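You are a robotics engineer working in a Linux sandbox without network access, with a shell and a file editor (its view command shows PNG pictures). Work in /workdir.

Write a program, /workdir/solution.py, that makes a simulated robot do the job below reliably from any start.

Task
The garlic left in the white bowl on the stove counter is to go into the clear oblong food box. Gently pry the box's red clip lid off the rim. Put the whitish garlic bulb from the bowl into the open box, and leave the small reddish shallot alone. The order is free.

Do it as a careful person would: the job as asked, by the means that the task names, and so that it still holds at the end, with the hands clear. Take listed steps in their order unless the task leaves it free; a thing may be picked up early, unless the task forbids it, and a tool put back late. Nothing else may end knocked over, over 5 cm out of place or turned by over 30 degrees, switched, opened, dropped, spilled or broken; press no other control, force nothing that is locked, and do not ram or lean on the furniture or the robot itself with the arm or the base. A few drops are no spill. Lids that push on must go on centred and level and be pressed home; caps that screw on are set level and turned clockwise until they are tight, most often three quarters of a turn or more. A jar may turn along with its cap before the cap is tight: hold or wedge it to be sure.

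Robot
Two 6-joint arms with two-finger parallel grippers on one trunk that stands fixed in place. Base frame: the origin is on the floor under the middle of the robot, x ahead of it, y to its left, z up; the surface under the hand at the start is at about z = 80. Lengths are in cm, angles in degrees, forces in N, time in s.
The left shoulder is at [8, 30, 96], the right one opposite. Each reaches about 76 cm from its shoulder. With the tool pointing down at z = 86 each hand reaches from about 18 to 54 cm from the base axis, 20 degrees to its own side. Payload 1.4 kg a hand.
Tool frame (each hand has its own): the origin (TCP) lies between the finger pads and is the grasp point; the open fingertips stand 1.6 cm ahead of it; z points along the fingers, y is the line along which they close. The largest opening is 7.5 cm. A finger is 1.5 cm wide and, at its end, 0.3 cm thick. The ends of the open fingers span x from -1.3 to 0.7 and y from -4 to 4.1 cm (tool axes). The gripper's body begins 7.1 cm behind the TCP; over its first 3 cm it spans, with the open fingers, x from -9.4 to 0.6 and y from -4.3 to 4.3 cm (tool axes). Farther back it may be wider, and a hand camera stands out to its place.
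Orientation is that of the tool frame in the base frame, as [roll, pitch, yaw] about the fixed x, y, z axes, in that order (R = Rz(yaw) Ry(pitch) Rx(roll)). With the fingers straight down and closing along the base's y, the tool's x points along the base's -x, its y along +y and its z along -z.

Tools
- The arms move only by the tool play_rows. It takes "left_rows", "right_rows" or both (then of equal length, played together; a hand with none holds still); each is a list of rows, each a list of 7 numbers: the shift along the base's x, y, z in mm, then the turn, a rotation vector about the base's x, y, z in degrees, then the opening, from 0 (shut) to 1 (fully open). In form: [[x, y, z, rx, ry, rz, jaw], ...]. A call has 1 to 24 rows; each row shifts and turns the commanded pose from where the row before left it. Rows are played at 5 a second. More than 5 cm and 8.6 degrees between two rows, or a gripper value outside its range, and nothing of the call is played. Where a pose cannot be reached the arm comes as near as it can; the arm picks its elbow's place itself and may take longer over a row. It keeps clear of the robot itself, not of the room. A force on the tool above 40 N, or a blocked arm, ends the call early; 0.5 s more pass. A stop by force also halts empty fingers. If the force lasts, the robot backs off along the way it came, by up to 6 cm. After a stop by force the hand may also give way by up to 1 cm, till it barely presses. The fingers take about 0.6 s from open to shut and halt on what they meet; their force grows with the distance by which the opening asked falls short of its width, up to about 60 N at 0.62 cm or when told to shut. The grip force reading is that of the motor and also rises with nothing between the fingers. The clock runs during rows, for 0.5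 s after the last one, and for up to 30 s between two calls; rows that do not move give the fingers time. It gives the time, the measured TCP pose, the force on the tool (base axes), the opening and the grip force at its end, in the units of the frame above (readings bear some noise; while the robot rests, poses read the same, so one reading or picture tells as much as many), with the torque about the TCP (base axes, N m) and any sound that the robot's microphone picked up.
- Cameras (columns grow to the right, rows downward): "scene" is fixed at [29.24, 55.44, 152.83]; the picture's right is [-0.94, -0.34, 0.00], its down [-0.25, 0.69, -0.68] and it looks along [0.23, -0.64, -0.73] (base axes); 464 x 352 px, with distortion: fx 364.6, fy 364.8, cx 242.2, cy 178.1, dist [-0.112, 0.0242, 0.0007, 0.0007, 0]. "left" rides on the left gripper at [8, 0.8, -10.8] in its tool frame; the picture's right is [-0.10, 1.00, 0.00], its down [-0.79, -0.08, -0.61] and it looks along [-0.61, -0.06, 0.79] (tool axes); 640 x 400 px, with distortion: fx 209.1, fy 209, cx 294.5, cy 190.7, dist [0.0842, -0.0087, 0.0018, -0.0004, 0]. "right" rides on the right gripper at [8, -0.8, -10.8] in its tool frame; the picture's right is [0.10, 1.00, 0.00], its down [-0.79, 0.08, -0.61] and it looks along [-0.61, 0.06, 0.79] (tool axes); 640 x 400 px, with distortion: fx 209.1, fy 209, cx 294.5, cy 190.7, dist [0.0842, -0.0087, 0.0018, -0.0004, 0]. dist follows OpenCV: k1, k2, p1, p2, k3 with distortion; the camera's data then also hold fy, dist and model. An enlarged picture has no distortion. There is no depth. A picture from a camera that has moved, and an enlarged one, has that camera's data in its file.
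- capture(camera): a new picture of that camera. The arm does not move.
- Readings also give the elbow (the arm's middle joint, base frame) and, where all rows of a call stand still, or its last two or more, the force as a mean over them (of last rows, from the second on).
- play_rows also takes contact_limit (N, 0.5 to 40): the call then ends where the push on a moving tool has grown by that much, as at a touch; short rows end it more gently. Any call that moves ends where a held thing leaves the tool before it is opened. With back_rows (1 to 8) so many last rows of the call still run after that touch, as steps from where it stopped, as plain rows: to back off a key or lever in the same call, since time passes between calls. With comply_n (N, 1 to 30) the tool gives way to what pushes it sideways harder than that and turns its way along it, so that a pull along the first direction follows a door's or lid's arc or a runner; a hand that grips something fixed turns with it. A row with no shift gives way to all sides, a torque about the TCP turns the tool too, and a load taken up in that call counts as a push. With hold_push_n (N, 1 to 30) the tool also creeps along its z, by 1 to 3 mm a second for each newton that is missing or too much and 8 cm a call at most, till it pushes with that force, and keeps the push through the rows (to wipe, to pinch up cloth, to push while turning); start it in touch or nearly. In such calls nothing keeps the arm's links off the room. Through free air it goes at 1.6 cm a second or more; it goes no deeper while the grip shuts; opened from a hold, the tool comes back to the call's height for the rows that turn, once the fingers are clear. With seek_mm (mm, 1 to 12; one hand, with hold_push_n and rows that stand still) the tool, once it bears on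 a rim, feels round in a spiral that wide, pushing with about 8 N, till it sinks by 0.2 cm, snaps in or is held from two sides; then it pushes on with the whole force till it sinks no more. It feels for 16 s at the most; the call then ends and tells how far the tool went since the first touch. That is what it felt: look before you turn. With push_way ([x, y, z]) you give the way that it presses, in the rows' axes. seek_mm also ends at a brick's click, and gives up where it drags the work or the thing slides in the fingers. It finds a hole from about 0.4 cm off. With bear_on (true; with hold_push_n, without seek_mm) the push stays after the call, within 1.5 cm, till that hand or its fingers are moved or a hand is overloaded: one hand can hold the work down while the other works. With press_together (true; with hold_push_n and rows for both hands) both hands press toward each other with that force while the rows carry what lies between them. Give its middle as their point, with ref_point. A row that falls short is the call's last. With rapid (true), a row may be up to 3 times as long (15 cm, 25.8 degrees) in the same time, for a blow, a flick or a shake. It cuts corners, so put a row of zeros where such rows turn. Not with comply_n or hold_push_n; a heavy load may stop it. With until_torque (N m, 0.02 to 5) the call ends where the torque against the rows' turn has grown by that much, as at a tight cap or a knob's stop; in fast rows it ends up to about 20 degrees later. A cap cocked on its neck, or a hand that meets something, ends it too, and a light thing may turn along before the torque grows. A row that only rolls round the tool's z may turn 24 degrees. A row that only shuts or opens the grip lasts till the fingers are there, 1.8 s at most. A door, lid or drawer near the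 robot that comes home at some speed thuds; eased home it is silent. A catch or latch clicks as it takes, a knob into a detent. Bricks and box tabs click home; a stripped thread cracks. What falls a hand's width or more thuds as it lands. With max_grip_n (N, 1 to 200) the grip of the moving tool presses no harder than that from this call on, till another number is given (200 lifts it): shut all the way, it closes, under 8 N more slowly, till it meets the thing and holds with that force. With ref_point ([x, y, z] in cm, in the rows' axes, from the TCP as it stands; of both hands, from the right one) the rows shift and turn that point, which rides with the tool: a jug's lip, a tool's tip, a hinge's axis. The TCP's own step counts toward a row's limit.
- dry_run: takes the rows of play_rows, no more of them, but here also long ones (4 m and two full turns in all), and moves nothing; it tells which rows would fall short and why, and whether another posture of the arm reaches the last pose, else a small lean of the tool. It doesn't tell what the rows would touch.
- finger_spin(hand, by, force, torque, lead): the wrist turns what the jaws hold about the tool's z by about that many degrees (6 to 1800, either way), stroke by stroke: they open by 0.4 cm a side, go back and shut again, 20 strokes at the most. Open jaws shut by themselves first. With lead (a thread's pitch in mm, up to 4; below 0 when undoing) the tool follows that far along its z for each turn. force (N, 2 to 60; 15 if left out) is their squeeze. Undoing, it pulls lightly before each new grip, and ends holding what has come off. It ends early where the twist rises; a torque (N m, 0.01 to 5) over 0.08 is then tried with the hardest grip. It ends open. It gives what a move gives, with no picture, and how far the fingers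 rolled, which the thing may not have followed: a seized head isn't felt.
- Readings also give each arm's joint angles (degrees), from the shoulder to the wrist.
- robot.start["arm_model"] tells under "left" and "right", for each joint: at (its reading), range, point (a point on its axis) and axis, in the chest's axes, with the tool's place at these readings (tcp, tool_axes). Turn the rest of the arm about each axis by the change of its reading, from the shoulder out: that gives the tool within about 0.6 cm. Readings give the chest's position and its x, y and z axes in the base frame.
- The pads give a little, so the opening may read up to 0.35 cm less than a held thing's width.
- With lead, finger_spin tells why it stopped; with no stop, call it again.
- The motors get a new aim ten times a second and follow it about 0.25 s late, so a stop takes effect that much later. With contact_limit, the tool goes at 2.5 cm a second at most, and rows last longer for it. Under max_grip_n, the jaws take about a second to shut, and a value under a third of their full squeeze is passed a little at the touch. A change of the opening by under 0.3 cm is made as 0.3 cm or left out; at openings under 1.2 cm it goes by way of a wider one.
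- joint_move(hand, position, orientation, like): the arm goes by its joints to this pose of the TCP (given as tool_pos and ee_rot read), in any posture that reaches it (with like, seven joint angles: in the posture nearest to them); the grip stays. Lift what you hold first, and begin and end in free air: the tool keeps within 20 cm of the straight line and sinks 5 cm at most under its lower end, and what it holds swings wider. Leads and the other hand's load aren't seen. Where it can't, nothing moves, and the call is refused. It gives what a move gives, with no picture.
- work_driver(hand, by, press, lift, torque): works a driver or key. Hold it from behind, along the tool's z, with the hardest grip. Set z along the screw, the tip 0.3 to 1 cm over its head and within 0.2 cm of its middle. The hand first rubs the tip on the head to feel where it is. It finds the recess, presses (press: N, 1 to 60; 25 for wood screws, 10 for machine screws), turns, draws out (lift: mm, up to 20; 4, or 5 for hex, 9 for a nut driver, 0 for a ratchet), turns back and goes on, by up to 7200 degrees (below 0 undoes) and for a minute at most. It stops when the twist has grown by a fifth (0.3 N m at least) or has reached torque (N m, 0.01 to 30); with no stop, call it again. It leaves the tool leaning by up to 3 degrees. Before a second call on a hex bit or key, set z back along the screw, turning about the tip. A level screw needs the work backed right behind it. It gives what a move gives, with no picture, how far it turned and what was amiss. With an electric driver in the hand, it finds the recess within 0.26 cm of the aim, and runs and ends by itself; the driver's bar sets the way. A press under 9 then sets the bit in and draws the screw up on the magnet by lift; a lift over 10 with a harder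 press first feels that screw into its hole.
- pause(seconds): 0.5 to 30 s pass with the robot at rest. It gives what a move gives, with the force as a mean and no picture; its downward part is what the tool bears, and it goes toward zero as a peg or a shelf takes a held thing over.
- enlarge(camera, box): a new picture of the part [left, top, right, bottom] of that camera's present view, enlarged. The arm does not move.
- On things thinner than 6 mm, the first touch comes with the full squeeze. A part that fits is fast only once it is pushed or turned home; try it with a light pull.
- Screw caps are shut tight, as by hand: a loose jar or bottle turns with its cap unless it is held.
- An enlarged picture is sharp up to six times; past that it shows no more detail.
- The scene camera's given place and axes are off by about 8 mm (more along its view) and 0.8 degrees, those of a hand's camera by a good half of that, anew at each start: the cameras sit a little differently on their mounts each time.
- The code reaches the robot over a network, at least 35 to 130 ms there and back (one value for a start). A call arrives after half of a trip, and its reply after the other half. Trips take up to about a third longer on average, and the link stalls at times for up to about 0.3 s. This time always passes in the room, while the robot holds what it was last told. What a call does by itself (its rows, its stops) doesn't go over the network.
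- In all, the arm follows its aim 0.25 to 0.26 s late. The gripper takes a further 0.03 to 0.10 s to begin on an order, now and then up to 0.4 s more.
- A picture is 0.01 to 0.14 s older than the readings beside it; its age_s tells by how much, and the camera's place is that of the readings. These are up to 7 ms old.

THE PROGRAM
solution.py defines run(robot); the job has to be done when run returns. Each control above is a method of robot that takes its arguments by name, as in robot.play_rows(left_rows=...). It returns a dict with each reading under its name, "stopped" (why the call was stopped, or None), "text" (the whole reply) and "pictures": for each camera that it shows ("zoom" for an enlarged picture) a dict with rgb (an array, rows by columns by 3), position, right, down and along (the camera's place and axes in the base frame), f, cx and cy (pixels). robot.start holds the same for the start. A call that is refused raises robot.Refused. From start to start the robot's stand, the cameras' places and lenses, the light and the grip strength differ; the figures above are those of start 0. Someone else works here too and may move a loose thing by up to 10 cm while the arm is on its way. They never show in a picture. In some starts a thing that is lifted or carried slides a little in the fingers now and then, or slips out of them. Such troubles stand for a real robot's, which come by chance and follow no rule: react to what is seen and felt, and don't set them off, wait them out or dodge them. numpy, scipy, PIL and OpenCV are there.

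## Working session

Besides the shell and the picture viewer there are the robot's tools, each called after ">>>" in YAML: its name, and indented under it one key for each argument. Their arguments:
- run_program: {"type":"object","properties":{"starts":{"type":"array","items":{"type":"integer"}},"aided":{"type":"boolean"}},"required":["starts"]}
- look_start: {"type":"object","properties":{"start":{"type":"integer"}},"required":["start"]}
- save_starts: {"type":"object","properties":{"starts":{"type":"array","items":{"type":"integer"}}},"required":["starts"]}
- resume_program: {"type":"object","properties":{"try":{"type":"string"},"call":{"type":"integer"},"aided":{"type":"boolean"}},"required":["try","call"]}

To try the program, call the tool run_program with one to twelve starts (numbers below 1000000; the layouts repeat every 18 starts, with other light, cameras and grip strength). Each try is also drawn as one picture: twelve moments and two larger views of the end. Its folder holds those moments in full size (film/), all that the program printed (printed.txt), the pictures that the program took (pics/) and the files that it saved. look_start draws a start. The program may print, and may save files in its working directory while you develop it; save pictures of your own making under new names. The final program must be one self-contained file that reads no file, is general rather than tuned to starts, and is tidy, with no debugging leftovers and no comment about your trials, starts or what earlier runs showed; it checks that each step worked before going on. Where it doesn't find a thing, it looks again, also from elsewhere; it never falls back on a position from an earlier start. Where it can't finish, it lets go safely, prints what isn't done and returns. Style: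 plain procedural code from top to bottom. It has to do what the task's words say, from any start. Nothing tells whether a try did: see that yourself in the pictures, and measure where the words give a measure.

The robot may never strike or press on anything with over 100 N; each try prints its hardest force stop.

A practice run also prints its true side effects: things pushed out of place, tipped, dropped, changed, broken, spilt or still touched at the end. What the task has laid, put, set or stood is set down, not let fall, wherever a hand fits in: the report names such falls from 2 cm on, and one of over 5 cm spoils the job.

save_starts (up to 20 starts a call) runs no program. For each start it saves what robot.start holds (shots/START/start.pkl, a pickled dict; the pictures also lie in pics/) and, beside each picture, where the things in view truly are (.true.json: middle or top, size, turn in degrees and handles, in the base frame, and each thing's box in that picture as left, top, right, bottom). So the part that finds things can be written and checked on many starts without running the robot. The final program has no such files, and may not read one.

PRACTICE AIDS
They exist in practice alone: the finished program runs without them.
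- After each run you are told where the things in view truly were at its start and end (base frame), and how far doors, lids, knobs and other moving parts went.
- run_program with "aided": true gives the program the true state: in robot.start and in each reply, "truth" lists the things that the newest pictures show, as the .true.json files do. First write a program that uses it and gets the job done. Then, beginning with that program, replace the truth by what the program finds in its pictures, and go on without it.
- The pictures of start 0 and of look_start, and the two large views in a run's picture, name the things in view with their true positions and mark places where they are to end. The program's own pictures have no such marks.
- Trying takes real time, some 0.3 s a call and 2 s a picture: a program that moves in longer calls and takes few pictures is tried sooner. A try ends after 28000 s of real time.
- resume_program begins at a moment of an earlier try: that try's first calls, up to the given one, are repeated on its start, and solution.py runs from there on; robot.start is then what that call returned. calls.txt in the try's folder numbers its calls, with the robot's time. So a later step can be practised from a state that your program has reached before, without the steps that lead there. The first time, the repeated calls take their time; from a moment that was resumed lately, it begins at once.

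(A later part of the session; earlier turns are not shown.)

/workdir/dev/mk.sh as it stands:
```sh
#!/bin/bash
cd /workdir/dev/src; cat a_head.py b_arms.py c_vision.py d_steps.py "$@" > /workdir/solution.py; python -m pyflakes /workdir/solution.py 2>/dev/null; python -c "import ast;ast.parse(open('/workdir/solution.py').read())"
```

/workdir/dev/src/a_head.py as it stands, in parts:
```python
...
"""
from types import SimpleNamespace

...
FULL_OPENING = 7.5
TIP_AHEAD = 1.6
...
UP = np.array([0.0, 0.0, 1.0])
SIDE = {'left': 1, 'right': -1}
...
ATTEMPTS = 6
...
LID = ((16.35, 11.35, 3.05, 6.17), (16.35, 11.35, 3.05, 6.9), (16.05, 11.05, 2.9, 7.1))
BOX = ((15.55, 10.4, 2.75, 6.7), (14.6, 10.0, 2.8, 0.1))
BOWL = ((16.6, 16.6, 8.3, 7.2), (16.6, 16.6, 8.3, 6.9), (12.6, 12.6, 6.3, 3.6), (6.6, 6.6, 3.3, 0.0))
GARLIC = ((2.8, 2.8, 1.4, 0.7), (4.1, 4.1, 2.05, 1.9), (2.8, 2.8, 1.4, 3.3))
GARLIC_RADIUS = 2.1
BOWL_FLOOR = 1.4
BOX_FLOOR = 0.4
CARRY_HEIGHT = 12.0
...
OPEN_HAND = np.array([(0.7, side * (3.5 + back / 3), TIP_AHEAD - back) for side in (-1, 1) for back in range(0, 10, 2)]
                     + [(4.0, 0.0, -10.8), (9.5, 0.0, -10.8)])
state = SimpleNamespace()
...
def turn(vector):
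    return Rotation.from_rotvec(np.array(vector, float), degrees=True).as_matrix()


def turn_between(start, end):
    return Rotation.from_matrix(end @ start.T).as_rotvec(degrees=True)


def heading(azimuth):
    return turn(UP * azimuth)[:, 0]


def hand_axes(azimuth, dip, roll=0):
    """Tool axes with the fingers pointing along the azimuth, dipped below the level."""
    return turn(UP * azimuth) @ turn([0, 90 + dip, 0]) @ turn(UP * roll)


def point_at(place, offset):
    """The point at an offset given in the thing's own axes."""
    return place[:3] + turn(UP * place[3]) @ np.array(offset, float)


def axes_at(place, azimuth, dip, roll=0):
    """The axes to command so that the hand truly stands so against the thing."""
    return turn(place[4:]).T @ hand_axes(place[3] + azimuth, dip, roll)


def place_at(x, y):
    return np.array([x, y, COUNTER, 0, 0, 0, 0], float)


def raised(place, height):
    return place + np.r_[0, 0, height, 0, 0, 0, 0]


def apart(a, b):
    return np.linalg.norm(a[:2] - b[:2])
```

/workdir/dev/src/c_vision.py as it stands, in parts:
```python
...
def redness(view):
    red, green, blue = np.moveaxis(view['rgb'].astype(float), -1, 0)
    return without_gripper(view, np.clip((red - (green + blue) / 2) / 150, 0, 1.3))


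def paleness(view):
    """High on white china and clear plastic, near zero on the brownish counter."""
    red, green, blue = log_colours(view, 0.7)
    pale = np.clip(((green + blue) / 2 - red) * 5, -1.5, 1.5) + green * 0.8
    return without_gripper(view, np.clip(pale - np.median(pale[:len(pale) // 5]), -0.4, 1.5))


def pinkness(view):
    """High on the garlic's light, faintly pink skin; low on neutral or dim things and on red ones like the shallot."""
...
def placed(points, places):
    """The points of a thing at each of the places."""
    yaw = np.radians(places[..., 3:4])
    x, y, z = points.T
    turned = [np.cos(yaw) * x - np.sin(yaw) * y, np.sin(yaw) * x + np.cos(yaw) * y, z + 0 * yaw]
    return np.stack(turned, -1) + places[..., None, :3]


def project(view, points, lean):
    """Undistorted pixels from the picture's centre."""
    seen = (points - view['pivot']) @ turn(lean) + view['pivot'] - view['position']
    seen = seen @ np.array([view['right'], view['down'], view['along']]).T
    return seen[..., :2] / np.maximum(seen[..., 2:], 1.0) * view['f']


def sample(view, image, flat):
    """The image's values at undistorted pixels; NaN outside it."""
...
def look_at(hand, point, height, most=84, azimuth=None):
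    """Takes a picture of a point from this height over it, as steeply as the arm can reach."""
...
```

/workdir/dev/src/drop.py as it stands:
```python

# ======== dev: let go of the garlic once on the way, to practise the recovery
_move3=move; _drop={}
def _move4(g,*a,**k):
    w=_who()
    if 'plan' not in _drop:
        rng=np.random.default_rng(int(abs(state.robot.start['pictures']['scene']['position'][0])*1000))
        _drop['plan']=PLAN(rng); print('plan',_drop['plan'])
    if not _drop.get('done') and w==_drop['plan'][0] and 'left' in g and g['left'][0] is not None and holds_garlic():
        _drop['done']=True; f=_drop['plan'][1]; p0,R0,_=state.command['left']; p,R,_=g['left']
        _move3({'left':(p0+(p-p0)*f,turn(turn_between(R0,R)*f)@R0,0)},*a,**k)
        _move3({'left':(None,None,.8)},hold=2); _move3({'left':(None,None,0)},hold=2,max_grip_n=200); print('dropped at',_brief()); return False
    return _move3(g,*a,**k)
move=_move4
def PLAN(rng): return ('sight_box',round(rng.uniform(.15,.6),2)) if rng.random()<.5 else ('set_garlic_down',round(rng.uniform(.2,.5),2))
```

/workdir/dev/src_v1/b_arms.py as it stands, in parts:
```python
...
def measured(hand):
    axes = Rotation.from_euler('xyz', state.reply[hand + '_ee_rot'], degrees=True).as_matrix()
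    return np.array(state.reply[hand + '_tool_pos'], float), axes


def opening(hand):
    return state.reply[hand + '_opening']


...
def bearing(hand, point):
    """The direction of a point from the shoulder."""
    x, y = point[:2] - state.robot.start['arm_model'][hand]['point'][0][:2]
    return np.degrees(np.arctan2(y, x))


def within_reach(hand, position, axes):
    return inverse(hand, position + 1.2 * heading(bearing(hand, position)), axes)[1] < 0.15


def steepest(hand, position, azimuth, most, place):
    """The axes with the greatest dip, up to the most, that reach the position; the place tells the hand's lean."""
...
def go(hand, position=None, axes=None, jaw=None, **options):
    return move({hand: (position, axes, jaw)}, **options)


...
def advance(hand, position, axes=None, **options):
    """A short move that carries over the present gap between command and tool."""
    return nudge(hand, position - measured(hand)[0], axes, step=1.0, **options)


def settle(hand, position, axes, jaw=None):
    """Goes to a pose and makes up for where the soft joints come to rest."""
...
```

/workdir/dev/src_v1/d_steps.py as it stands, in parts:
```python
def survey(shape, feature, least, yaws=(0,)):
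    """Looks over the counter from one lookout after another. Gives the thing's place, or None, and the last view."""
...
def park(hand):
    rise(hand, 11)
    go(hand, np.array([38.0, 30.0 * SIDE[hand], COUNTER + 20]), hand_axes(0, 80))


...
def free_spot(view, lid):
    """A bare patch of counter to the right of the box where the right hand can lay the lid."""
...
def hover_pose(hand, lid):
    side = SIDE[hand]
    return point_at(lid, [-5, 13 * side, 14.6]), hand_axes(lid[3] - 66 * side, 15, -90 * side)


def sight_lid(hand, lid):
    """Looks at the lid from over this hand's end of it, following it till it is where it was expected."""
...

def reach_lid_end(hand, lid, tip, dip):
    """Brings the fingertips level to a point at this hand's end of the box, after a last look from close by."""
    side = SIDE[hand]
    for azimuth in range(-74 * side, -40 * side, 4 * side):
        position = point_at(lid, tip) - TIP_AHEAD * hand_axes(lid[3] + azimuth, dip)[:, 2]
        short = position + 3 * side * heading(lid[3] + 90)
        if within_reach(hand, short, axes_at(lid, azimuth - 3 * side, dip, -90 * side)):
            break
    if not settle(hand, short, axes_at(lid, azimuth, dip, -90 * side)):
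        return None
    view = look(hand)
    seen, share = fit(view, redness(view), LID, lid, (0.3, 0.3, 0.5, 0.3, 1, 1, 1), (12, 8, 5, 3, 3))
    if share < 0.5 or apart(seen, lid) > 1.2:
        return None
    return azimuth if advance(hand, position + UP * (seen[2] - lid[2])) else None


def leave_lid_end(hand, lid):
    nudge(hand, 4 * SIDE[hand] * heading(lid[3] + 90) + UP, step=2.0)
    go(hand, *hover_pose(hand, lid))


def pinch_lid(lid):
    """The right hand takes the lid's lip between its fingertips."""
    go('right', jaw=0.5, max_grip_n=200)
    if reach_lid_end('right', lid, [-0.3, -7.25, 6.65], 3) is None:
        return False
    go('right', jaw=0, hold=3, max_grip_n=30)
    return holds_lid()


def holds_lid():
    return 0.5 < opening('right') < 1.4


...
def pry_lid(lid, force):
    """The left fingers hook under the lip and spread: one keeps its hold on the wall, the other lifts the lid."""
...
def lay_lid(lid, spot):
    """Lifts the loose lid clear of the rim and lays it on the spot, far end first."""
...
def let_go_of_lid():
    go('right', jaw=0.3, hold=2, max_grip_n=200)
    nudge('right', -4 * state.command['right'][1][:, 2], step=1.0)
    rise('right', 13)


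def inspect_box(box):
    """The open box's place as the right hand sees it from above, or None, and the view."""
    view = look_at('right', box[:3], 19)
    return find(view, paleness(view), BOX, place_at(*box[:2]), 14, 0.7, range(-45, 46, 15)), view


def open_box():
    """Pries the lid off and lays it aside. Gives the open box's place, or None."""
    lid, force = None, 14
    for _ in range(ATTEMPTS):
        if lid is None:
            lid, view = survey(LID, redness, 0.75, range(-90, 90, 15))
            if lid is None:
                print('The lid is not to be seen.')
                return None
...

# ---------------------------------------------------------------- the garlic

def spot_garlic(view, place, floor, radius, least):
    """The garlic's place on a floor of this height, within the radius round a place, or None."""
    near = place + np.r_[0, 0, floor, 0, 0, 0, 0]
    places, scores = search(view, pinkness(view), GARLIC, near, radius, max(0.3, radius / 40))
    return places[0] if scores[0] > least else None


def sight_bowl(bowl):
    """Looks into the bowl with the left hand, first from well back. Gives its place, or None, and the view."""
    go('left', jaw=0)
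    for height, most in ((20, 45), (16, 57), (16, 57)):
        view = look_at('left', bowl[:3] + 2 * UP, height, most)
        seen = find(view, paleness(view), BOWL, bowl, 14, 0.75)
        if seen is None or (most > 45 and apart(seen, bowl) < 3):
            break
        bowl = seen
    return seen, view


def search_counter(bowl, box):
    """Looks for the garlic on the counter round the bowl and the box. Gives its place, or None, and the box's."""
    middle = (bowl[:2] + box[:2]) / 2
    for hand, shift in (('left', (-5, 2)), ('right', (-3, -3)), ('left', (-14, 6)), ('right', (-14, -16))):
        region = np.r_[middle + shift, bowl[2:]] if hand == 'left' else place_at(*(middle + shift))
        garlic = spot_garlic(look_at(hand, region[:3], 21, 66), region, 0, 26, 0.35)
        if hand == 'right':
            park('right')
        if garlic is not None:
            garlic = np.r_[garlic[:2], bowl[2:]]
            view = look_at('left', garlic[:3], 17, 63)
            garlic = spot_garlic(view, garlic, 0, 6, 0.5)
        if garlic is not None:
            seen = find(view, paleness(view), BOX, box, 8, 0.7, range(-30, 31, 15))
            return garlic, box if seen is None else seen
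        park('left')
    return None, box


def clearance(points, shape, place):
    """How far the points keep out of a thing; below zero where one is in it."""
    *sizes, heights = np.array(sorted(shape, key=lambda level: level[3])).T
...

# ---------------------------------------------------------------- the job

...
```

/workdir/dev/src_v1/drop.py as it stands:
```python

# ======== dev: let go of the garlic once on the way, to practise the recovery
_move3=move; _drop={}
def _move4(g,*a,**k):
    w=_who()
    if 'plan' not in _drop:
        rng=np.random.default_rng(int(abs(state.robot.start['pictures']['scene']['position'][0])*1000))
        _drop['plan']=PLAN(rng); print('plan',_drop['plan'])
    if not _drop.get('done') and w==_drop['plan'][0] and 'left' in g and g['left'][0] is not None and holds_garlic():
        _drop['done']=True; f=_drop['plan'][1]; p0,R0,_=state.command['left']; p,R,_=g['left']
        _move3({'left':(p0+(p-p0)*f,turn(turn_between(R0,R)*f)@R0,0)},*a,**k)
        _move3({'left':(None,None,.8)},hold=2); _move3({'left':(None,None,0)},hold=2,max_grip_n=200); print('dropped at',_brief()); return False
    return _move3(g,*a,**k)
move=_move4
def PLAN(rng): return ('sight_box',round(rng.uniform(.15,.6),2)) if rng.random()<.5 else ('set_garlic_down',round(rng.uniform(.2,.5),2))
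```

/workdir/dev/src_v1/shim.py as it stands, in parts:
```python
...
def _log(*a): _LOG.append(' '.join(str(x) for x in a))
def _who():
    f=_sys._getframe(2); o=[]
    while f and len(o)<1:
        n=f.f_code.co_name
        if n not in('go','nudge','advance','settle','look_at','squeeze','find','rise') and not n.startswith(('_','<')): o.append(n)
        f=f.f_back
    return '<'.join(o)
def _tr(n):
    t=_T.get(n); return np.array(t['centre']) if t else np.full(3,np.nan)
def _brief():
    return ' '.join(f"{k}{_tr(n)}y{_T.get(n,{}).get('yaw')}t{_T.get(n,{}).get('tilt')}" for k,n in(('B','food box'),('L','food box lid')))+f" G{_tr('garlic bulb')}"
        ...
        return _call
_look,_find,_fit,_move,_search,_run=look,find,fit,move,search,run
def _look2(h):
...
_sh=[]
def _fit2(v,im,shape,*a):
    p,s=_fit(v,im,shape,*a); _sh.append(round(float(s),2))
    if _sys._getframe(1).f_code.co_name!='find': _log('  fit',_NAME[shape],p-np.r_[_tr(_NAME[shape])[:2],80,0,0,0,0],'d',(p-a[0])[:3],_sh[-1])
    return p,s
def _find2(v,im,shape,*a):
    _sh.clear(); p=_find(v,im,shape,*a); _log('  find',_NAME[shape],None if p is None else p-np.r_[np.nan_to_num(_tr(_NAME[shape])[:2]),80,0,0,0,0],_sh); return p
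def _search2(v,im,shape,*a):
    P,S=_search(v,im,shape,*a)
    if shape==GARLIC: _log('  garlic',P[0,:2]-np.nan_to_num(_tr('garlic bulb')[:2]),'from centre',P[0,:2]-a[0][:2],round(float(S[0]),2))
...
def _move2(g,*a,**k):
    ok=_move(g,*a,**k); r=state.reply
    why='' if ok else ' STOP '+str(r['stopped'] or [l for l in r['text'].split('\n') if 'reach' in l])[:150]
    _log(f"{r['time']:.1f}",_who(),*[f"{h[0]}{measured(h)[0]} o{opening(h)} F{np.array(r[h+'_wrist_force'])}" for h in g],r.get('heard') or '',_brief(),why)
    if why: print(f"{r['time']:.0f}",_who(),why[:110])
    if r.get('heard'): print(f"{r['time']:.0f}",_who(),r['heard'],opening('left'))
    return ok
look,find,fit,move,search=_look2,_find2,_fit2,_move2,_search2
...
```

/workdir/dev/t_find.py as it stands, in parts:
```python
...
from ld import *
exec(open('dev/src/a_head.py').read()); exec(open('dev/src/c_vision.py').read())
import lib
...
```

```bash
cd /workdir && python - <<'E'
def sub(path, old, new):
    s=open(path).read(); assert s.count(old)==1,(path,old,s.count(old)); open(path,'w').write(s.replace(old,new))
def between(path, a, b, new):
    s=open(path).read(); i=s.index(a); j=s.index(b,i); open(path,'w').write(s[:i]+new+s[j:])
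D='dev/src/d_steps.py'
between(D,'def reach_lid_end','def leave_lid_end','''def reach_lid_end(hand, lid, tip, least_dip):
    """Brings the fingertips to a point at this hand's end of the box, after a last look. Gives their azimuth, or None."""
    side = SIDE[hand]
    stances = sorted(product(range(74, 40, -4), range(least_dip, least_dip + 19, 3)), key=lambda s: 2.5 * s[1] - s[0])
    for azimuth, dip in stances:
        position = point_at(lid, tip) - TIP_AHEAD * hand_axes(lid[3] - azimuth * side, dip)[:, 2]
        short = position + 3 * side * heading(lid[3] + 90)
        if within_reach(hand, short, axes_at(lid, -(azimuth + 3) * side, dip, -90 * side)):
            break
    if not settle(hand, short, axes_at(lid, -azimuth * side, dip, -90 * side)):
        return None
    view = look(hand)
    seen = refit(view, redness(view), LID, lid, (0.3, 0.3, 0.5, 0.3, 1, 1, 1), 0.6)
    if seen is None:
        return None
    shift = (seen - lid)[:3]
    shift[:2] -= np.clip(shift[:2], -0.5, 0.5)  # so flat a view tells the height well, the rest only roughly
    return -azimuth * side if advance(hand, position + shift) else None


''')
between(D,'def pinch_lid','def holds_lid','''def pinch_lid(lid, depth):
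    """The right hand takes the lid's lip between its fingertips, this far in from its edge."""
    go('right', jaw=0.5, max_grip_n=200)
    if reach_lid_end('right', lid, [-0.3, depth - LID[0][0] / 2, 6.65], 3) is None:
        return False
    go('right', jaw=0, hold=3, max_grip_n=30)
    return holds_lid()


''')
between(D,'def open_box','# ---------------------------------------------------------------- the garlic','''def covered(view, box):
    """Whether the red lid still lies over the box's opening."""
    mouth = np.array([(x, y, BOX[0][3]) for x in np.linspace(-4, 4, 5) for y in np.linspace(-6.5, 6.5, 9)])
    return np.mean(sample(view, redness(view), project(view, placed(mouth, box), box[4:])) > 0.4) > 0.15


def open_box():
    """Pries the lid off and lays it aside. Gives the open box's place, or None."""
    lid, force = None, 14
    for attempt in range(ATTEMPTS):
        if lid is None:
            lid, view = survey(LID, redness, 0.75, range(-90, 90, 15))
            if lid is None:
                print('The lid is not to be seen.')
                return None
            spot = free_spot(view, lid)
            if spot is None:
                print('There is no room for the lid.')
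                return None
        move({hand: (*hover_pose(hand, lid), 0) for hand in SIDE})
        lid = sight_lid('right', lid)
        if lid is None:
            park('left')
            continue
        if pinch_lid(lid, 1.5 if attempt else 0.93) and not state.popped:
            pry_lid(lid, force)
            force = min(force + 3, 21)
        if not (state.popped and holds_lid()):
            let_go_of_lid()
            continue
        lay_lid(lid, spot)
        box, view = inspect_box(lid)
        box = lid if box is None else box
        if not covered(view, box):
            return box
        lid = find(view, redness(view), LID, place_at(*box[:2]), 12, 0.75, range(-45, 46, 15))
    print('The lid did not come off.')
    return None


''')
sub(D,'''    return point_at(lid, [-5, 13 * side, 14.6]), hand_axes''','''    return point_at(lid, [-5, 13 * side, 14.6]), hand_axes''')
between(D,'def spot_garlic','# ---------------------------------------------------------------- the job','''def spot_garlic(view, place, floor, radius, least):
    """The garlic's place on a floor of this height, within the radius round a place, or None."""
    places, scores = search(view, pinkness(view), GARLIC, raised(place, floor), radius, max(0.3, radius / 40))
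    return raised(places[0], -floor) if scores[0] > least else None


def sight_bowl(bowl):
    """Looks into the bowl with the left hand, first from well back. Gives its place, or None, and the view."""
    go('left', jaw=0)
    for height, most in ((20, 45), (16, 57), (16, 57)):
        view = look_at('left', bowl[:3] + 2 * UP, height, most)
        seen = find(view, paleness(view), BOWL, bowl, 14, 0.75)
        if seen is None or (most > 45 and apart(seen, bowl) < 3):
            break
        bowl = seen
    return seen, view


def hover_over(garlic, azimuth, most):
    """The pose from which the left hand goes down to the garlic."""
    over = garlic[:3] + CARRY_HEIGHT * UP - 4 * heading(azimuth)
    return over, steepest('left', over, azimuth, most, garlic)


def holds_garlic():
    return 3.2 < opening('left') < 5.2 and state.command['left'][2] == 0


def grip_garlic(garlic, floor, azimuth, most):
    """Takes the garlic from a floor of this height and lifts it. Gives the pose over it and that of the grip, or None."""
    centre = garlic[:3] + (floor + GARLIC_RADIUS) * UP
    over = hover_over(garlic, azimuth, most)
    advance('left', centre - 0.7 * UP, steepest('left', centre, azimuth, most, garlic))
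    go('left', jaw=0, hold=5, max_grip_n=20)
    grip = measured('left')
    if not holds_garlic():
        go('left', jaw=GARLIC_JAW, hold=2, max_grip_n=200)
    go('left', *over, step=1.5)
    return SimpleNamespace(place=garlic, over=over, grip=grip, height=grip[0][2] - garlic[2] - floor)


def take_from_bowl(garlic, bowl):
    """Aims a little inward of the garlic, so that the fingers keep off the bowl's wall."""
    azimuth, offset = bearing('left', garlic), 0.75 * (garlic - bowl)
    if not settle('left', *hover_over(bowl + offset, azimuth, 56), GARLIC_JAW):
        return None
    view = look('left')
    bowl = refit(view, paleness(view), BOWL, bowl, (1, 1, 1, 1, 2, 2, 1), 0.6)
    return None if bowl is None else grip_garlic(bowl + offset, BOWL_FLOOR, azimuth, 56)


def clearance(points, shape, place):
    """How far the points keep out of a thing; below zero where one is in it."""
    *sizes, heights = np.array(sorted(shape, key=lambda level: level[3])).T
    local = (points - place[:3]) @ turn(UP * place[3])
    length, width, radius = (np.interp(local[:, 2], heights, size) for size in sizes)
    beyond = np.abs(local[:, :2]) - np.c_[width / 2 - radius, length / 2 - radius]
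    aside = np.linalg.norm(np.maximum(beyond, 0), axis=1) + np.minimum(beyond.max(axis=1), 0) - radius
    return np.maximum(aside, local[:, 2] - heights[-1]).min()


def clearest_azimuth(garlic, bowl, box):
    """From which way the open left hand best passes the bowl and the box to a garlic on the counter."""
    centre = garlic[:3] + GARLIC_RADIUS * UP
    ratings = {}
    for aside in range(-48, 49, 12):
        azimuth = bearing('left', centre) + aside
        axes = steepest('left', centre, azimuth, 70, garlic)
        if within_reach('left', centre, axes):
            points = centre + OPEN_HAND @ axes.T
            room = min(clearance(points, BOWL, bowl), clearance(points, BOX, box), 1.5)
            ratings[azimuth] = room - 0.01 * abs(aside)
    return max(ratings, key=ratings.get, default=bearing('left', centre))


def sight_on_counter(view, garlic, bowl, box):
    """The places of a garlic on the counter, the bowl and the box; the nearer of those two tells the counter's height."""
    pale = paleness(view)
    seen = find(view, pale, BOWL, bowl, 5, 0.7), find(view, pale, BOX, box, 8, 0.7, range(-30, 31, 15))
    marks = [place for place in seen if place is not None]
    level = min(marks, key=lambda place: apart(place, garlic), default=garlic)
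    garlic = spot_garlic(view, np.r_[garlic[:2], level[2:]], 0, 6, 0.5)
    return garlic, *(old if new is None else new for old, new in zip((bowl, box), seen))


def take_from_counter(bowl, box):
    """Looks for the garlic on the counter round the bowl and the box, from several sides, and takes it."""
    middle = (bowl[:2] + box[:2]) / 2
    for hand, shift in (('left', (-5, 2)), ('right', (-3, -3)), ('left', (-14, 6)), ('right', (-14, -16))):
        region = place_at(*(middle + shift))
        garlic = spot_garlic(look_at(hand, region[:3], 21, 66), region, 0, 26, 0.35)
        if hand == 'right':
            park('right')
        if garlic is not None:
            garlic, bowl, box = sight_on_counter(look_at('left', garlic[:3], 18, 63), garlic, bowl, box)
        if garlic is not None:
            azimuth = clearest_azimuth(garlic, bowl, box)
            if not settle('left', *hover_over(garlic, azimuth, 70), GARLIC_JAW):
                return None
            garlic, _, _ = sight_on_counter(look('left'), garlic, bowl, box)
            return None if garlic is None else grip_garlic(garlic, 0, azimuth, 70)
        park('left')
    return None


def release_garlic(over):
    go('left', jaw=min(opening('left') / FULL_OPENING + 0.15, 1), hold=2, max_grip_n=200)
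    go('left', *over, step=1.5)


def sight_box(box):
    """Carries the garlic to the left end of the box and looks for the box. Gives its place, or None."""
    for height in (CARRY_HEIGHT, CARRY_HEIGHT + 4, CARRY_HEIGHT + 8):
        beside = box[:3] + height * UP + 14 * heading(115)
        go('left', beside, steepest('left', beside, -50, 46, box), step=2.0, swing=5.0)
        if not holds_garlic():
            return None
        view = look('left')
        seen = find(view, paleness(view), BOX, box, 14, 0.7, range(-45, 46, 15))
        if seen is not None:
            return seen
    return None


def set_garlic_down(box, height):
    """Lowers the garlic, held at this height over its underside, onto the floor of the box. True once let go there."""
    over = point_at(box, [0.6, 0, CARRY_HEIGHT - 0.5])
    high_axes = steepest('left', over, box[3] - 15, 54, box)
    go('left', over, high_axes, step=2.0, swing=5.0)
    if not holds_garlic():
        return False
    view = look('left')
    box = refit(view, paleness(view), BOX, box, (1.5, 1.5, 0.5, 4, 1, 1, 1), 0.45)
    if box is None:
        return False
    down = point_at(box, [0.6, 0, np.clip(height, 1.5, 3) - 0.3])
    advance('left', np.r_[down[:2], measured('left')[0][2] - 1.5])
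    if holds_garlic():
        advance('left', down, steepest('left', down, box[3] - 15, 54, box))
    if not holds_garlic():
        return False
    release_garlic((over + UP, high_axes))
    return True


def carry_garlic(taken, box):
    """Sets the held garlic down in the box or, failing that, back where it was taken."""
    for _ in range(3):
        seen = sight_box(np.r_[box[:2], taken.place[2], box[3], taken.place[4:]])
        if seen is not None and set_garlic_down(seen, taken.height):
            return
        if not holds_garlic():
            print('The garlic slipped out of the fingers.')
            return
    go('left', *taken.over, step=2.0)
    go('left', *taken.grip, step=1.0)
    release_garlic(taken.over)


def lies_in_box(view, box):
    garlic = spot_garlic(view, box, BOX_FLOOR, 7.5, 0.2)
    return garlic is not None and clearance(garlic[None, :3] + GARLIC_RADIUS * UP, BOX, box) < -1.2


def fill_box(bowl, box):
    """Brings the garlic from the bowl into the box. True once it is seen to lie there."""
    for _ in range(ATTEMPTS):
        if bowl is None:
            park('left')
            bowl, _ = survey(BOWL, paleness, 0.8)
            park('right')
            if bowl is None:
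                print('The bowl is not to be seen.')
                return False
        bowl, view = sight_bowl(bowl)
        if bowl is None:
            continue
        garlic = spot_garlic(view, bowl, BOWL_FLOOR, 4.5, 0.12)
        taken = take_from_counter(bowl, box) if garlic is None else take_from_bowl(garlic, bowl)
        if holds_garlic():
            carry_garlic(taken, box)
        park('left')
        seen, view = inspect_box(box)
        park('right')
        if seen is not None and lies_in_box(view, seen):
            return True
        box = box if seen is None else seen
    return False


''')
sub(D,'''Gives the pose over it and that of the grip, or None."""''','''Gives where and how it was taken."""''')
A='dev/src/a_head.py'
sub(A,'from types import','from itertools import product\nfrom types import')
sub(A,'GARLIC_RADIUS = 2.1\n','GARLIC_RADIUS = 2.1\nGARLIC_JAW = 0.85\n')
S='dev/src/shim.py'
sub(S,"_look,_find,_fit,_move,_search,_run=look,find,fit,move,search,run","_look,_find,_fit,_move,_search,_run,_refit=look,find,fit,move,search,run,refit")
sub(S,"""    if _sys._getframe(1).f_code.co_name!='find': _log('  fit',_NAME[shape],p-np.r_[_tr(_NAME[shape])[:2],80,0,0,0,0],'d',(p-a[0])[:3],_sh[-1])
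    return p,s
""","""    return p,s
def _refit2(v,im,shape,*a):
    _sh.clear(); p=_refit(v,im,shape,*a); _log('  fit',_NAME[shape],*((None,) if p is None else (p-np.r_[_tr(_NAME[shape])[:2],80,0,0,0,0],'d',(p-a[0])[:3])),_sh); return p
refit=_refit2
""")
sub(S,"""    if why: print(""","""    if _who()=='grip_garlic' and k.get('max_grip_n')==20 and np.linalg.norm((_tr('garlic bulb')-_tr('serving bowl'))[:2])<5:
        v=_look(h:='left'); _P.append((f'{len(_P)}ingrip',h,v,{},dict(_T)))
    if why: print(""")
E
dev/mk.sh shim.py; python - <<'E'
from itertools import product
print(sorted(product(range(74, 40, -4), range(3, 3 + 19, 3)), key=lambda s: 2.5 * s[1] - s[0])[:14])
E
grep -h "reach_lid_end" runs/022_start[014]/log.txt | head -3 | cut -c1-100; cat dev/t_path.py | head -30
```

```text
[(74, 3), (70, 3), (74, 6), (66, 3), (70, 6), (62, 3), (74, 9), (66, 6), (58, 3), (70, 9), (62, 6), (54, 3), (74, 12), (66, 9)]
10.8 reach_lid_end r[ 51.3 -18.4  86.4] o3.8 F[-5.7 -1.3  3.7]  B[51.5 -6.  83.4]y-90.0t0 L[51.5 -6.
11.6 reach_lid_end r[ 51.2 -18.3  86.4] o3.8 F[-1.5 -0.9  2.6]  B[51.5 -6.  83.4]y-90.0t0 L[51.5 -6.
look 3reach_lid_end right
import sys,pickle; sys.path.insert(0,'dev')
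for f in 'a_head','b_arms','c_vision': exec(open(f'dev/src/{f}.py').read())
np.set_printoptions(precision=1,suppress=True,linewidth=170)
st=pickle.load(open('shots/0/start.pkl','rb'))
def reset():
    state.robot=SimpleNamespace(start=st); state.reply=dict(st); state.command={h:(*measured(h),1.) for h in('left','right')}
def path(h,p,R,tag=''):
    p0,R0,_=state.command[h]; w=turn_between(R0,R); n=int(max(np.linalg.norm(p-p0)/3,np.linalg.norm(w)/7))+1; worst=0; jump=0
    for k in range(1,n+1):
        q0=np.array(state.reply[h+'_joint angles'])[DRIVEN_JOINTS]
        q,e=inverse(h,p0+(p-p0)*k/n,turn(w*k/n)@R0); worst=max(worst,e); jump=max(jump,np.abs(q-q0).max())
        state.reply[h+'_joint angles']=np.insert(q,2,0)
    state.command[h]=(np.array(p,float),R,0)
    return f'{tag}:{worst:.1f}/{jump:.0f}'
if __name__=='__main__':
  for c in (51.5,-6),(46.5,-11),(51.5,-11),(42,-16),(46,-20),(55,-18),(52,2),(42,0):
    reset(); lid=place_at(*c); o=[]
    o.append(path('right',np.array([42,-26,101.]),hand_axes(7,84),'R over'))
    o.append(path('right',point_at(lid,[-5,-13,14.6]),hand_axes(65,15,90),'high'))
    o.append(path('right',point_at(lid,[-.8,-12,6.7]),hand_axes(72,3,90),'near'))
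    o.append(path('right',point_at(lid,[-.8,-8.8,6.7]),hand_axes(72,3,90),'pinch'))
    o.append(path('right',point_at(lid,[-.8,-11.8,15]),hand_axes(70,12,90),'lift'))
    o.append(path('right',point_at(lid,[-6,-30,14]),hand_axes(48,20,90),'spot'))
    o.append(path('right',point_at(lid,[-6,-30,1.8]),hand_axes(48,20,90),'down'))
    o.append(path('right',point_at(lid,[-8.5,-33,3.2]),hand_axes(48,20,90),'back'))
    o.append(path('right',point_at(lid,[-8.5,-33,16]),hand_axes(48,20,90),'up'))
    o.append(path('right',point_at(lid,[0,0,21]),hand_axes(25,84,0),'box'))
    o.append(path('left',np.array([40,30,97.]),hand_axes(0,90),'L up'))
    o.append(path('left',point_at(lid,[-5,13,14.6]),hand_axes(-70,15,-90),'high'))
    o.append(path('left',point_at(lid,[-.7,9,5.5]),hand_axes(-76,8,-90),'touch'))
```

```bash
cd /workdir && python - <<'E'
def sub(path, old, new):
    s=open(path).read(); assert s.count(old)==1,(path,old,s.count(old)); open(path,'w').write(s.replace(old,new))
D='dev/src/d_steps.py'
sub(D,'''    return SimpleNamespace(place=garlic, over=over, grip=grip, height=grip[0][2] - garlic[2] - floor)
''','''    taken = SimpleNamespace(place=garlic, over=over, grip=grip, height=grip[0][2] - garlic[2] - floor)
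    return taken if holds_garlic() else None
''')
sub(D,'''Gives where and how it was taken."""''','''Gives where and how it was taken, or None."""''')
sub(D,'''        if holds_garlic():
            carry_garlic(taken, box)''','''        if taken is not None:
            carry_garlic(taken, box)''')
E
cat > dev/src/droplid.py <<'E'

# ======== dev: let go of the lid once on the way, to practise the recovery
_move3=move; _drop={'n':-1}
def _move4(g,*a,**k):
    w=_who()
    if 'plan' not in _drop:
        rng=np.random.default_rng(int(abs(state.robot.start['pictures']['scene']['position'][0])*1000))
        _drop['plan']=PLAN(rng); print('plan',_drop['plan'])
    if w=='lay_lid': _drop['n']+=1
    if not _drop.get('done') and w=='lay_lid' and _drop['n']==_drop['plan'][0]:
        _drop['done']=True; f=_drop['plan'][1]; p0,R0,_=state.command['right']; p,R,_=g['right']; R=R0 if R is None else R
        _move3({'right':(p0+(p-p0)*f,turn(turn_between(R0,R)*f)@R0,0)},*a,**k)
        _move3({'right':(None,None,.8)},hold=2); _move3({'right':(state.command['right'][0]-2*state.command['right'][1][:,2],None,.8)}); _move3({'right':(None,None,0)},hold=2,max_grip_n=200); print('dropped at',_brief()); return False
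    return _move3(g,*a,**k)
move=_move4
def PLAN(rng): return int(rng.choice([1,1,2,2])),round(rng.uniform(.1,.9),2)
E
dev/mk.sh shim.py drop.py
```

```text
(no output)
```

>>> run_program:
  starts: [21,22,24]
  aided: true

```text
start 21: the program ran to its end; ended at 157 s after 117 calls; force stops 0; side effects: none; picture: runs/026_start21/film.png
truly, at the start (base frame, cm): food box middle [51.5, -6.0, 83.4], turned -90.0 degrees; garlic bulb middle [68.5, 11.4, 83.5], turned -90.0 degrees; shallot middle [47.5, 30.0, 81.7], turned -90.0 degrees; tomato sauce bottle middle [63.0, 36.2, 91.8], turned -90.0 degrees; food box lid middle [51.5, -6.0, 86.6], turned -90.0 degrees; sugar jar middle [68.0, 25.5, 90.7], turned -90.0 degrees; sugar jar lid middle [68.0, 25.5, 100.5], turned -90.0 degrees; annatto oil bottle middle [71.0, -28.5, 91.8], turned -90.0 degrees; serving bowl middle [68.5, 11.4, 83.6], turned -90.0 degrees; stock powder jar middle [74.0, 40.8, 91.2], turned -90.0 degrees; pan lid middle [71.5, -8.6, 85.6], turned -90.0 degrees; brown plate middle [71.5, -8.6, 81.7], turned -90.0 degrees
truly, at the end (base frame, cm): food box middle [51.6, -5.0, 83.4], turned -94.0 degrees; garlic bulb middle [53.4, -6.5, 82.5], turned -94.0 degrees; shallot middle [47.5, 30.0, 81.7], turned -90.0 degrees; food box lid middle [53.9, -26.8, 80.5], turned -119.0 degrees; tomato sauce bottle middle [63.0, 36.2, 91.8], turned -90.0 degrees; sugar jar lid middle [68.0, 25.5, 100.5], turned -90.0 degrees; sugar jar middle [68.0, 25.5, 90.7], turned -90.0 degrees; annatto oil bottle middle [71.0, -28.5, 91.8], turned -90.0 degrees; stock powder jar lid middle [74.0, 40.8, 101.5], turned -90.0 degrees; stock powder jar middle [74.0, 40.8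, 91.2], turned -90.0 degrees; serving bowl middle [68.5, 11.4, 83.6], turned -90.0 degrees; pan lid middle [71.5, -8.6, 85.6], turned -90.0 degrees; brown plate middle [71.5, -8.6, 81.7], turned -90.0 degrees
plan ('sight_box', 0.59)
63 pry_lid pop 0.39
108 sight_box thud 6.0
dropped at B[51.6 -5.  83.4]y-94.0t0 L[ 53.9 -26.8  80.5]y-119.0t0 G[53.9  9.7 82.1]
The garlic slipped out of the fingers.
Done: the lid is off and the garlic lies in the box.
t 157.1 looks 24

start 22: the program ran to its end; ended at 120 s after 86 calls; force stops 0; side effects: none; picture: runs/026_start22/film.png
truly, at the start (base frame, cm): food box middle [46.5, -11.0, 83.4], turned -90.0 degrees; garlic bulb middle [63.5, 6.4, 83.5], turned -90.0 degrees; shallot middle [42.5, 25.0, 81.7], turned -90.0 degrees; tomato sauce bottle middle [58.0, 31.2, 91.8], turned -90.0 degrees; food box lid middle [46.5, -11.0, 86.6], turned -90.0 degrees; sugar jar middle [63.0, 20.5, 90.7], turned -90.0 degrees; annatto oil bottle middle [66.0, -33.5, 91.8], turned -90.0 degrees; sugar jar lid middle [63.0, 20.5, 100.5], turned -90.0 degrees; stock powder jar middle [69.0, 35.8, 91.2], turned -90.0 degrees; pan lid middle [66.5, -13.6, 85.6], turned -90.0 degrees; brown plate middle [66.5, -13.6, 81.7], turned -90.0 degrees; stock powder jar lid middle [69.0, 35.8, 101.5], turned -90.0 degrees; serving bowl middle [63.5, 6.4, 83.6], turned -90.0 degrees; hob right zone button middle [60.0, 64.0, 86.0], slid to -0.0 (shut 0.0, open 0.2); salt jar middle [81.0, -39.3, 89.9], turned -90.0 degrees; cooking wine bottle middle [83.0, 36.5, 92.3], turned -90.0 degrees
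truly, at the end (base frame, cm): food box middle [47.8, -10.2, 83.4], turned -94.0 degrees; garlic bulb middle [49.4, -11.1, 82.5], turned -87.0 degrees; shallot middle [42.5, 25.0, 81.7], turned -90.0 degrees; food box lid middle [46.0, -31.8, 80.5], turned -116.0 degrees; tomato sauce bottle middle [58.0, 31.2, 91.8], turned -90.0 degrees; sugar jar lid middle [63.0, 20.5, 100.5], turned -90.0 degrees; sugar jar middle [63.0, 20.5, 90.7], turned -90.0 degrees; annatto oil bottle middle [66.0, -33.5, 91.8], turned -90.0 degrees; stock powder jar lid middle [69.0, 35.8, 101.5], turned -90.0 degrees; stock powder jar middle [69.0, 35.8, 91.2], turned -90.0 degrees; pan lid middle [66.5, -13.6, 85.6], turned -90.0 degrees; brown plate middle [66.5, -13.6, 81.7], turned -90.0 degrees; serving bowl middle [63.4, 6.5, 83.6], turned -88.0 degrees; salt jar lid middle [81.0, -39.3, 99.0], turned -90.0 degrees
truly, parts that move: hob right zone button slides from 0 (shut) to 2 (open) mm: -0 at the start, -0 to -0 on the way, -0 at the end
plan ('set_garlic_down', 0.21)
24 pry_lid pop 0.41
dropped at B[46.3 -9.4 83.4]y-89.0t0 L[ 46.  -31.8  80.5]y-116.0t0 G[42.6  0.7 82.1]
The garlic slipped out of the fingers.
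Done: the lid is off and the garlic lies in the box.
t 120.0 looks 21

start 24: the program ran to its end; ended at 243 s after 189 calls; force stops 0; side effects: none; picture: runs/026_start24/film.png
truly, at the start (base frame, cm): food box middle [51.5, -6.0, 83.4], turned -90.0 degrees; garlic bulb middle [68.5, 11.4, 83.5], turned -90.0 degrees; shallot middle [47.5, 30.0, 81.7], turned -90.0 degrees; tomato sauce bottle middle [63.0, 36.2, 91.8], turned -90.0 degrees; food box lid middle [51.5, -6.0, 86.6], turned -90.0 degrees; sugar jar middle [68.0, 25.5, 90.7], turned -90.0 degrees; sugar jar lid middle [68.0, 25.5, 100.5], turned -90.0 degrees; annatto oil bottle middle [71.0, -28.5, 91.8], turned -90.0 degrees; serving bowl middle [68.5, 11.4, 83.6], turned -90.0 degrees; stock powder jar middle [74.0, 40.8, 91.2], turned -90.0 degrees; stock powder jar lid middle [74.0, 40.8, 101.5], turned -90.0 degrees; pan lid middle [71.5, -8.6, 85.6], turned -90.0 degrees; brown plate middle [71.5, -8.6, 81.7], turned -90.0 degrees
truly, at the end (base frame, cm): food box middle [50.8, -5.1, 83.4], turned -88.0 degrees; garlic bulb middle [52.4, -5.4, 82.5], turned -95.0 degrees; shallot middle [47.5, 30.0, 81.7], turned -90.0 degrees; food box lid middle [51.6, -27.2, 80.5], turned -114.0 degrees; tomato sauce bottle middle [63.0, 36.2, 91.8], turned -90.0 degrees; sugar jar lid middle [68.0, 25.5, 100.5], turned -90.0 degrees; sugar jar middle [68.0, 25.5, 90.7], turned -90.0 degrees; annatto oil bottle middle [71.0, -28.5, 91.8], turned -90.0 degrees; stock powder jar lid middle [74.0, 40.8, 101.5], turned -90.0 degrees; stock powder jar middle [74.0, 40.8, 91.2], turned -90.0 degrees; serving bowl middle [68.5, 11.4, 83.6], turned -90.0 degrees; pan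 lid middle [71.5, -8.6, 85.6], turned -90.0 degrees; brown plate middle [71.5, -8.6, 81.7], turned -90.0 degrees
plan ('sight_box', 0.58)
28 pry_lid pop 1.61
73 sight_box thud 5.96
dropped at B[50.8 -5.1 83.4]y-88.0t0 L[ 51.6 -27.2  80.5]y-114.0t0 G[51.  11.3 82.1]
The garlic slipped out of the fingers.
Not done: the lid is off, but the garlic is not seen in the box.
t 243.3 looks 52
```

```bash
cd /workdir && sed -E 's/ G\[.*\]//; s/ B\[.* L/ L/' runs/026_start21/log.txt | cut -c1-170 | sed -n '5,62p' | grep -v '^look'; echo; grep -A5 "inspect_box right" runs/026_start24/log.txt | grep -E "look|garlic \[|find" | cut -c1-120 | head -12
```

```text
3.9 survey r[ 43.  -26.1 101.2] o0.0 F[-5.4 -0.6 -3. ]  L[51.5 -6.  86.6]y-90.0t0 
  find food box lid [-0.2 -0.6  1.  -0.4 -0.3  3.6 -0. ] [1.0]
7.5 open_box l[46.8  6.7 96.1] o0.0 F[-0.3  1.3  1.1] r[ 46.5 -19.5  95.5] o0.0 F[ 3.1 -1.6  0.8]  L[51.5 -6.  86.6]y-90.0t0 
8.3 sight_lid r[ 46.5 -19.5  95.5] o0.0 F[ 2.5 -1.1  0.1]  L[51.5 -6.  86.6]y-90.0t0 
  find food box lid [-1.7 -0.8  0.7  0.3  0.7  3.3 -0. ] [1.0]
9.5 pinch_lid r[ 46.2 -19.5  95.3] o3.81 F[-0.8  0.7 -0.9]  L[51.5 -6.  86.6]y-90.0t0 
10.7 reach_lid_end r[ 49.3 -18.9  87.5] o3.81 F[-6.1 -0.4  4. ]  L[51.5 -6.  86.6]y-90.0t0 
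11.5 reach_lid_end r[ 49.3 -18.6  87.5] o3.81 F[-2.4 -1.2  2.2]  L[51.5 -6.  86.6]y-90.0t0 
  fit food box lid [-1.9 -0.6  0.4  0.3  1.2  3.8 -0.5] d [-0.3  0.2 -0.3] [1.0]
13.1 reach_lid_end r[ 49.1 -15.5  87.5] o3.81 F[ 0.1 -1.5  2.7]  L[51.5 -6.  86.6]y-90.0t0 
15.9 pinch_lid r[ 49.1 -15.4  87.5] o0.87 F[ 0.7 -0.3  1.2]  L[51.5 -6.  86.6]y-90.0t0 
16.8 sight_lid l[44.9  6.3 94.9] o0.0 F[ 6.7  0.4 -2.9]  L[51.5 -6.  86.6]y-90.0t0 
  find food box lid [-1.7  0.7  2.3 -1.4  2.   4.  -0. ] [1.0]
18.2 reach_lid_end l[49.3  6.7 88. ] o0.0 F[-4.9  0.3  2.8]  L[51.5 -6.  86.6]y-90.0t0 
  fit food box lid [-1.8  0.7  1.8 -1.4  1.2  4.4 -0. ] d [-0.  -0.  -0.6] [1.0]
19.7 reach_lid_end l[49.2  4.4 87.6] o0.0 F[-1.2  3.   2. ]  L[51.5 -6.  86.6]y-90.0t0 
20.8 pry_lid l[49.2  4.3 87.7] o0.0 F[-0.2  4.3 -1.5] r[ 49.  -15.3  87.5] o0.87 F[-0.1 -5.1  0.8]  L[51.5 -6.  86.6]y-90.0t0 
22.9 pry_lid l[49.   3.9 91.1] o0.0 F[-1.8  8.1  2.6] r[ 49.  -15.3  87.4] o0.96 F[ 0.  -7.1  0.7]  L[51.6 -6.3 88.5]y-91.0t14 
24.2 pry_lid l[48.9  3.6 91.6] o0.0 F[-4.  11.8  4.8] r[ 48.6 -15.   87. ] o0.99 F[  0.4 -10.4  -1.1]  L[51.5 -6.3 88.6]y-92.0t18 
25.2 pry_lid l[49.   3.4 91.9] o0.42 F[-2.9 11.7  5.6] r[ 48.6 -14.9  86.9] o0.99 F[ -0.9 -12.2  -0.7]  L[51.5 -6.3 88.8]y-93.0t20 
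26.2 pry_lid l[49.   3.3 92.1] o0.66 F[ 1.6 12.4  2.9] r[ 48.5 -14.7  86.6] o0.99 F[ -2.4 -11.1  -2.9]  L[51.4 -6.3 88.8]y-94.0t22 
27.3 pry_lid l[49.   3.3 92.2] o0.99 F[ 2.  12.7  0.9] r[ 48.5 -14.6  86.6] o1.02 F[ -1.3 -12.6  -0.7]  L[51.5 -6.3 88.9]y-94.0t23 
28.3 pry_lid l[49.1  3.2 92.3] o1.2 F[ 1.8 13.5  1.2] r[ 48.4 -14.6  86.5] o1.02 F[ -0.7 -12.7  -1.9]  L[51.5 -6.3 88.9]y-94.0t24 
29.3 pry_lid l[49.1  3.2 92.4] o1.56 F[ 0.9 14.6  2.1] r[ 48.4 -14.6  86.5] o1.02 F[ -0.4 -13.4  -2.3]  L[51.5 -6.3 88.9]y-95.0t24 
30.4 pry_lid l[49.2  3.2 92.5] o1.95 F[ 0.4 14.6  2.1] r[ 48.4 -14.6  86.5] o1.02 F[  0.  -14.1  -2.5]  L[51.5 -6.3 88.9]y-95.0t24 
31.4 pry_lid l[49.3  3.1 92.7] o2.31 F[ 1.5 14.1  0.7] r[ 48.4 -14.5  86.5] o1.02 F[ -0.5 -15.5  -1.4]  L[51.6 -6.3 88.9]y-96.0t24 
32.5 pry_lid l[49.4  3.1 92.8] o2.55 F[ 0.1 15.   3.8] r[ 48.3 -14.5  86.5] o1.02 F[ -1.5 -13.5  -3.8]  L[51.6 -6.3 88.9]y-96.0t24 
34.1 pry_lid l[49.6  3.6 92.5] o2.58 F[ 5.2  5.  -1. ] r[ 48.4 -14.8  86.6] o0.99 F[-7.3 -6.1  2.3]  L[51.7 -6.2 88.8]y-96.0t22 
36.2 pry_lid l[49.4  4.  87.8] o2.61 F[ 3.9  2.8 -2.6] r[ 48.7 -15.   87.5] o0.87 F[ 2.7 -0.9 -2.3]  L[51.4 -5.4 86.6]y-92.0t0 
37.2 pry_lid l[49.5  4.3 87.9] o2.61 F[ 2.9 -1.  -5. ] r[ 48.9 -15.3  87.5] o0.87 F[1.6 0.5 0.1]  L[51.4 -5.4 86.6]y-92.0t0 
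38.4 leave_lid_end l[49.5  8.  88.7] o2.61 F[ 5.2 -2.4 -5. ]  L[51.4 -5.4 86.6]y-92.0t0 
39.7 leave_lid_end l[45.3  7.8 96.8] o2.61 F[ 5.9  0.8 -3. ]  L[51.4 -5.4 86.6]y-92.0t0 
41.1 let_go_of_lid r[ 49.  -15.3  87.4] o2.25 F[0.8 0.5 1. ]  L[51.4 -5.4 86.6]y-92.0t0 
42.5 let_go_of_lid r[ 48.2 -19.2  86.8] o2.25 F[ 3.9  0.1 -3.6]  L[51.4 -5.4 86.6]y-92.0t0 
43.5 let_go_of_lid r[ 48.3 -19.2  92.8] o2.25 F[ 3.2 -0.1 -2.5]  L[51.4 -5.4 86.6]y-92.0t0 
44.8 open_box l[44.8  6.2 95.9] o0.0 F[-2.4  1.3  2.5] r[ 45.  -19.7  95. ] o0.0 F[ 0.8  2.  -3.8]  L[51.4 -5.4 86.6]y-92.0t0 
45.6 sight_lid r[ 45.  -19.6  95. ] o0.0 F[ 2.8 -0.4 -2.2]  L[51.4 -5.4 86.6]y-92.0t0 
  find food box lid [-1.6 -0.9  0.6 -1.7  0.8  3.5 -0. ] [1.0]
46.8 pinch_lid r[ 45.  -19.6  95. ] o3.81 F[ 2.9  0.8 -2.8]  L[51.4 -5.4 86.6]y-92.0t0 
48.2 reach_lid_end r[ 49.  -17.6  87.7] o3.81 F[-4.6 -1.1  3.4]  L[51.4 -5.4 86.6]y-92.0t0 
49.0 reach_lid_end r[ 48.8 -17.5  87.5] o3.81 F[-0.4 -1.1  2.9]  L[51.4 -5.4 86.6]y-92.0t0 
  fit food box lid [-1.8 -0.4  0.4 -1.7  0.9  4.1 -0.3] d [-0.1  0.5 -0.2] [1.0]
50.6 reach_lid_end r[ 48.7 -14.5  87.2] o3.81 F[-1.6 -0.9  1.8]  L[51.4 -5.3 86.6]y-92.0t0 
53.5 pinch_lid r[ 48.8 -14.5  87.5] o0.87 F[-0.5 -0.9  1.5]  L[51.5 -5.1 86.6]y-92.0t0 
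54.4 sight_lid l[45.   6.8 95.3] o0.0 F[-4.9 -0.2  0.3]  L[51.5 -5.1 86.6]y-92.0t0 
  find food box lid [-1.5  0.9  2.2 -3.1  1.9  4.  -0. ] [1.0]
55.8 reach_lid_end l[49.8  7.8 87.9] o0.0 F[-5.6 -0.6  2.9]  L[51.5 -5.1 86.6]y-92.0t0 
  fit food box lid [-1.6  0.8  1.7 -3.1  1.   4.6  0.2] d [-0.1 -0.1 -0.4] [1.0]
57.4 reach_lid_end l[49.8  5.1 87.3] o0.0 F[-2.7  1.7  3.2]  L[51.5 -5.1 86.6]y-92.0t0 

look 6inspect_box right
  find food box [-0.7 -0.2 -0.   0.6  1.5 -1.9  0.2] [0.58, 1.0]
look 7sight_bowl left
look 11inspect_box right
  find food box [-0.6 -0.4  0.1  1.1  0.7 -1.6 -0. ] [0.99]
  garlic [ -4.7 -21.9] from centre [-3.9 -5.1] 0.19
look 19inspect_box right
  find food box [-0.6 -0.3  0.   1.2  0.7 -1.5 -0. ] [0.99]
  garlic [-6.4 -5.1] from centre [-4.2 -5.1] 0.23
look 27inspect_box right
  find food box [-0.6 -0.3  0.1  1.   0.8 -1.5 -0. ] [0.98]
  garlic [-6.1 -5.1] from centre [-3.9 -5.1] 0.18
```

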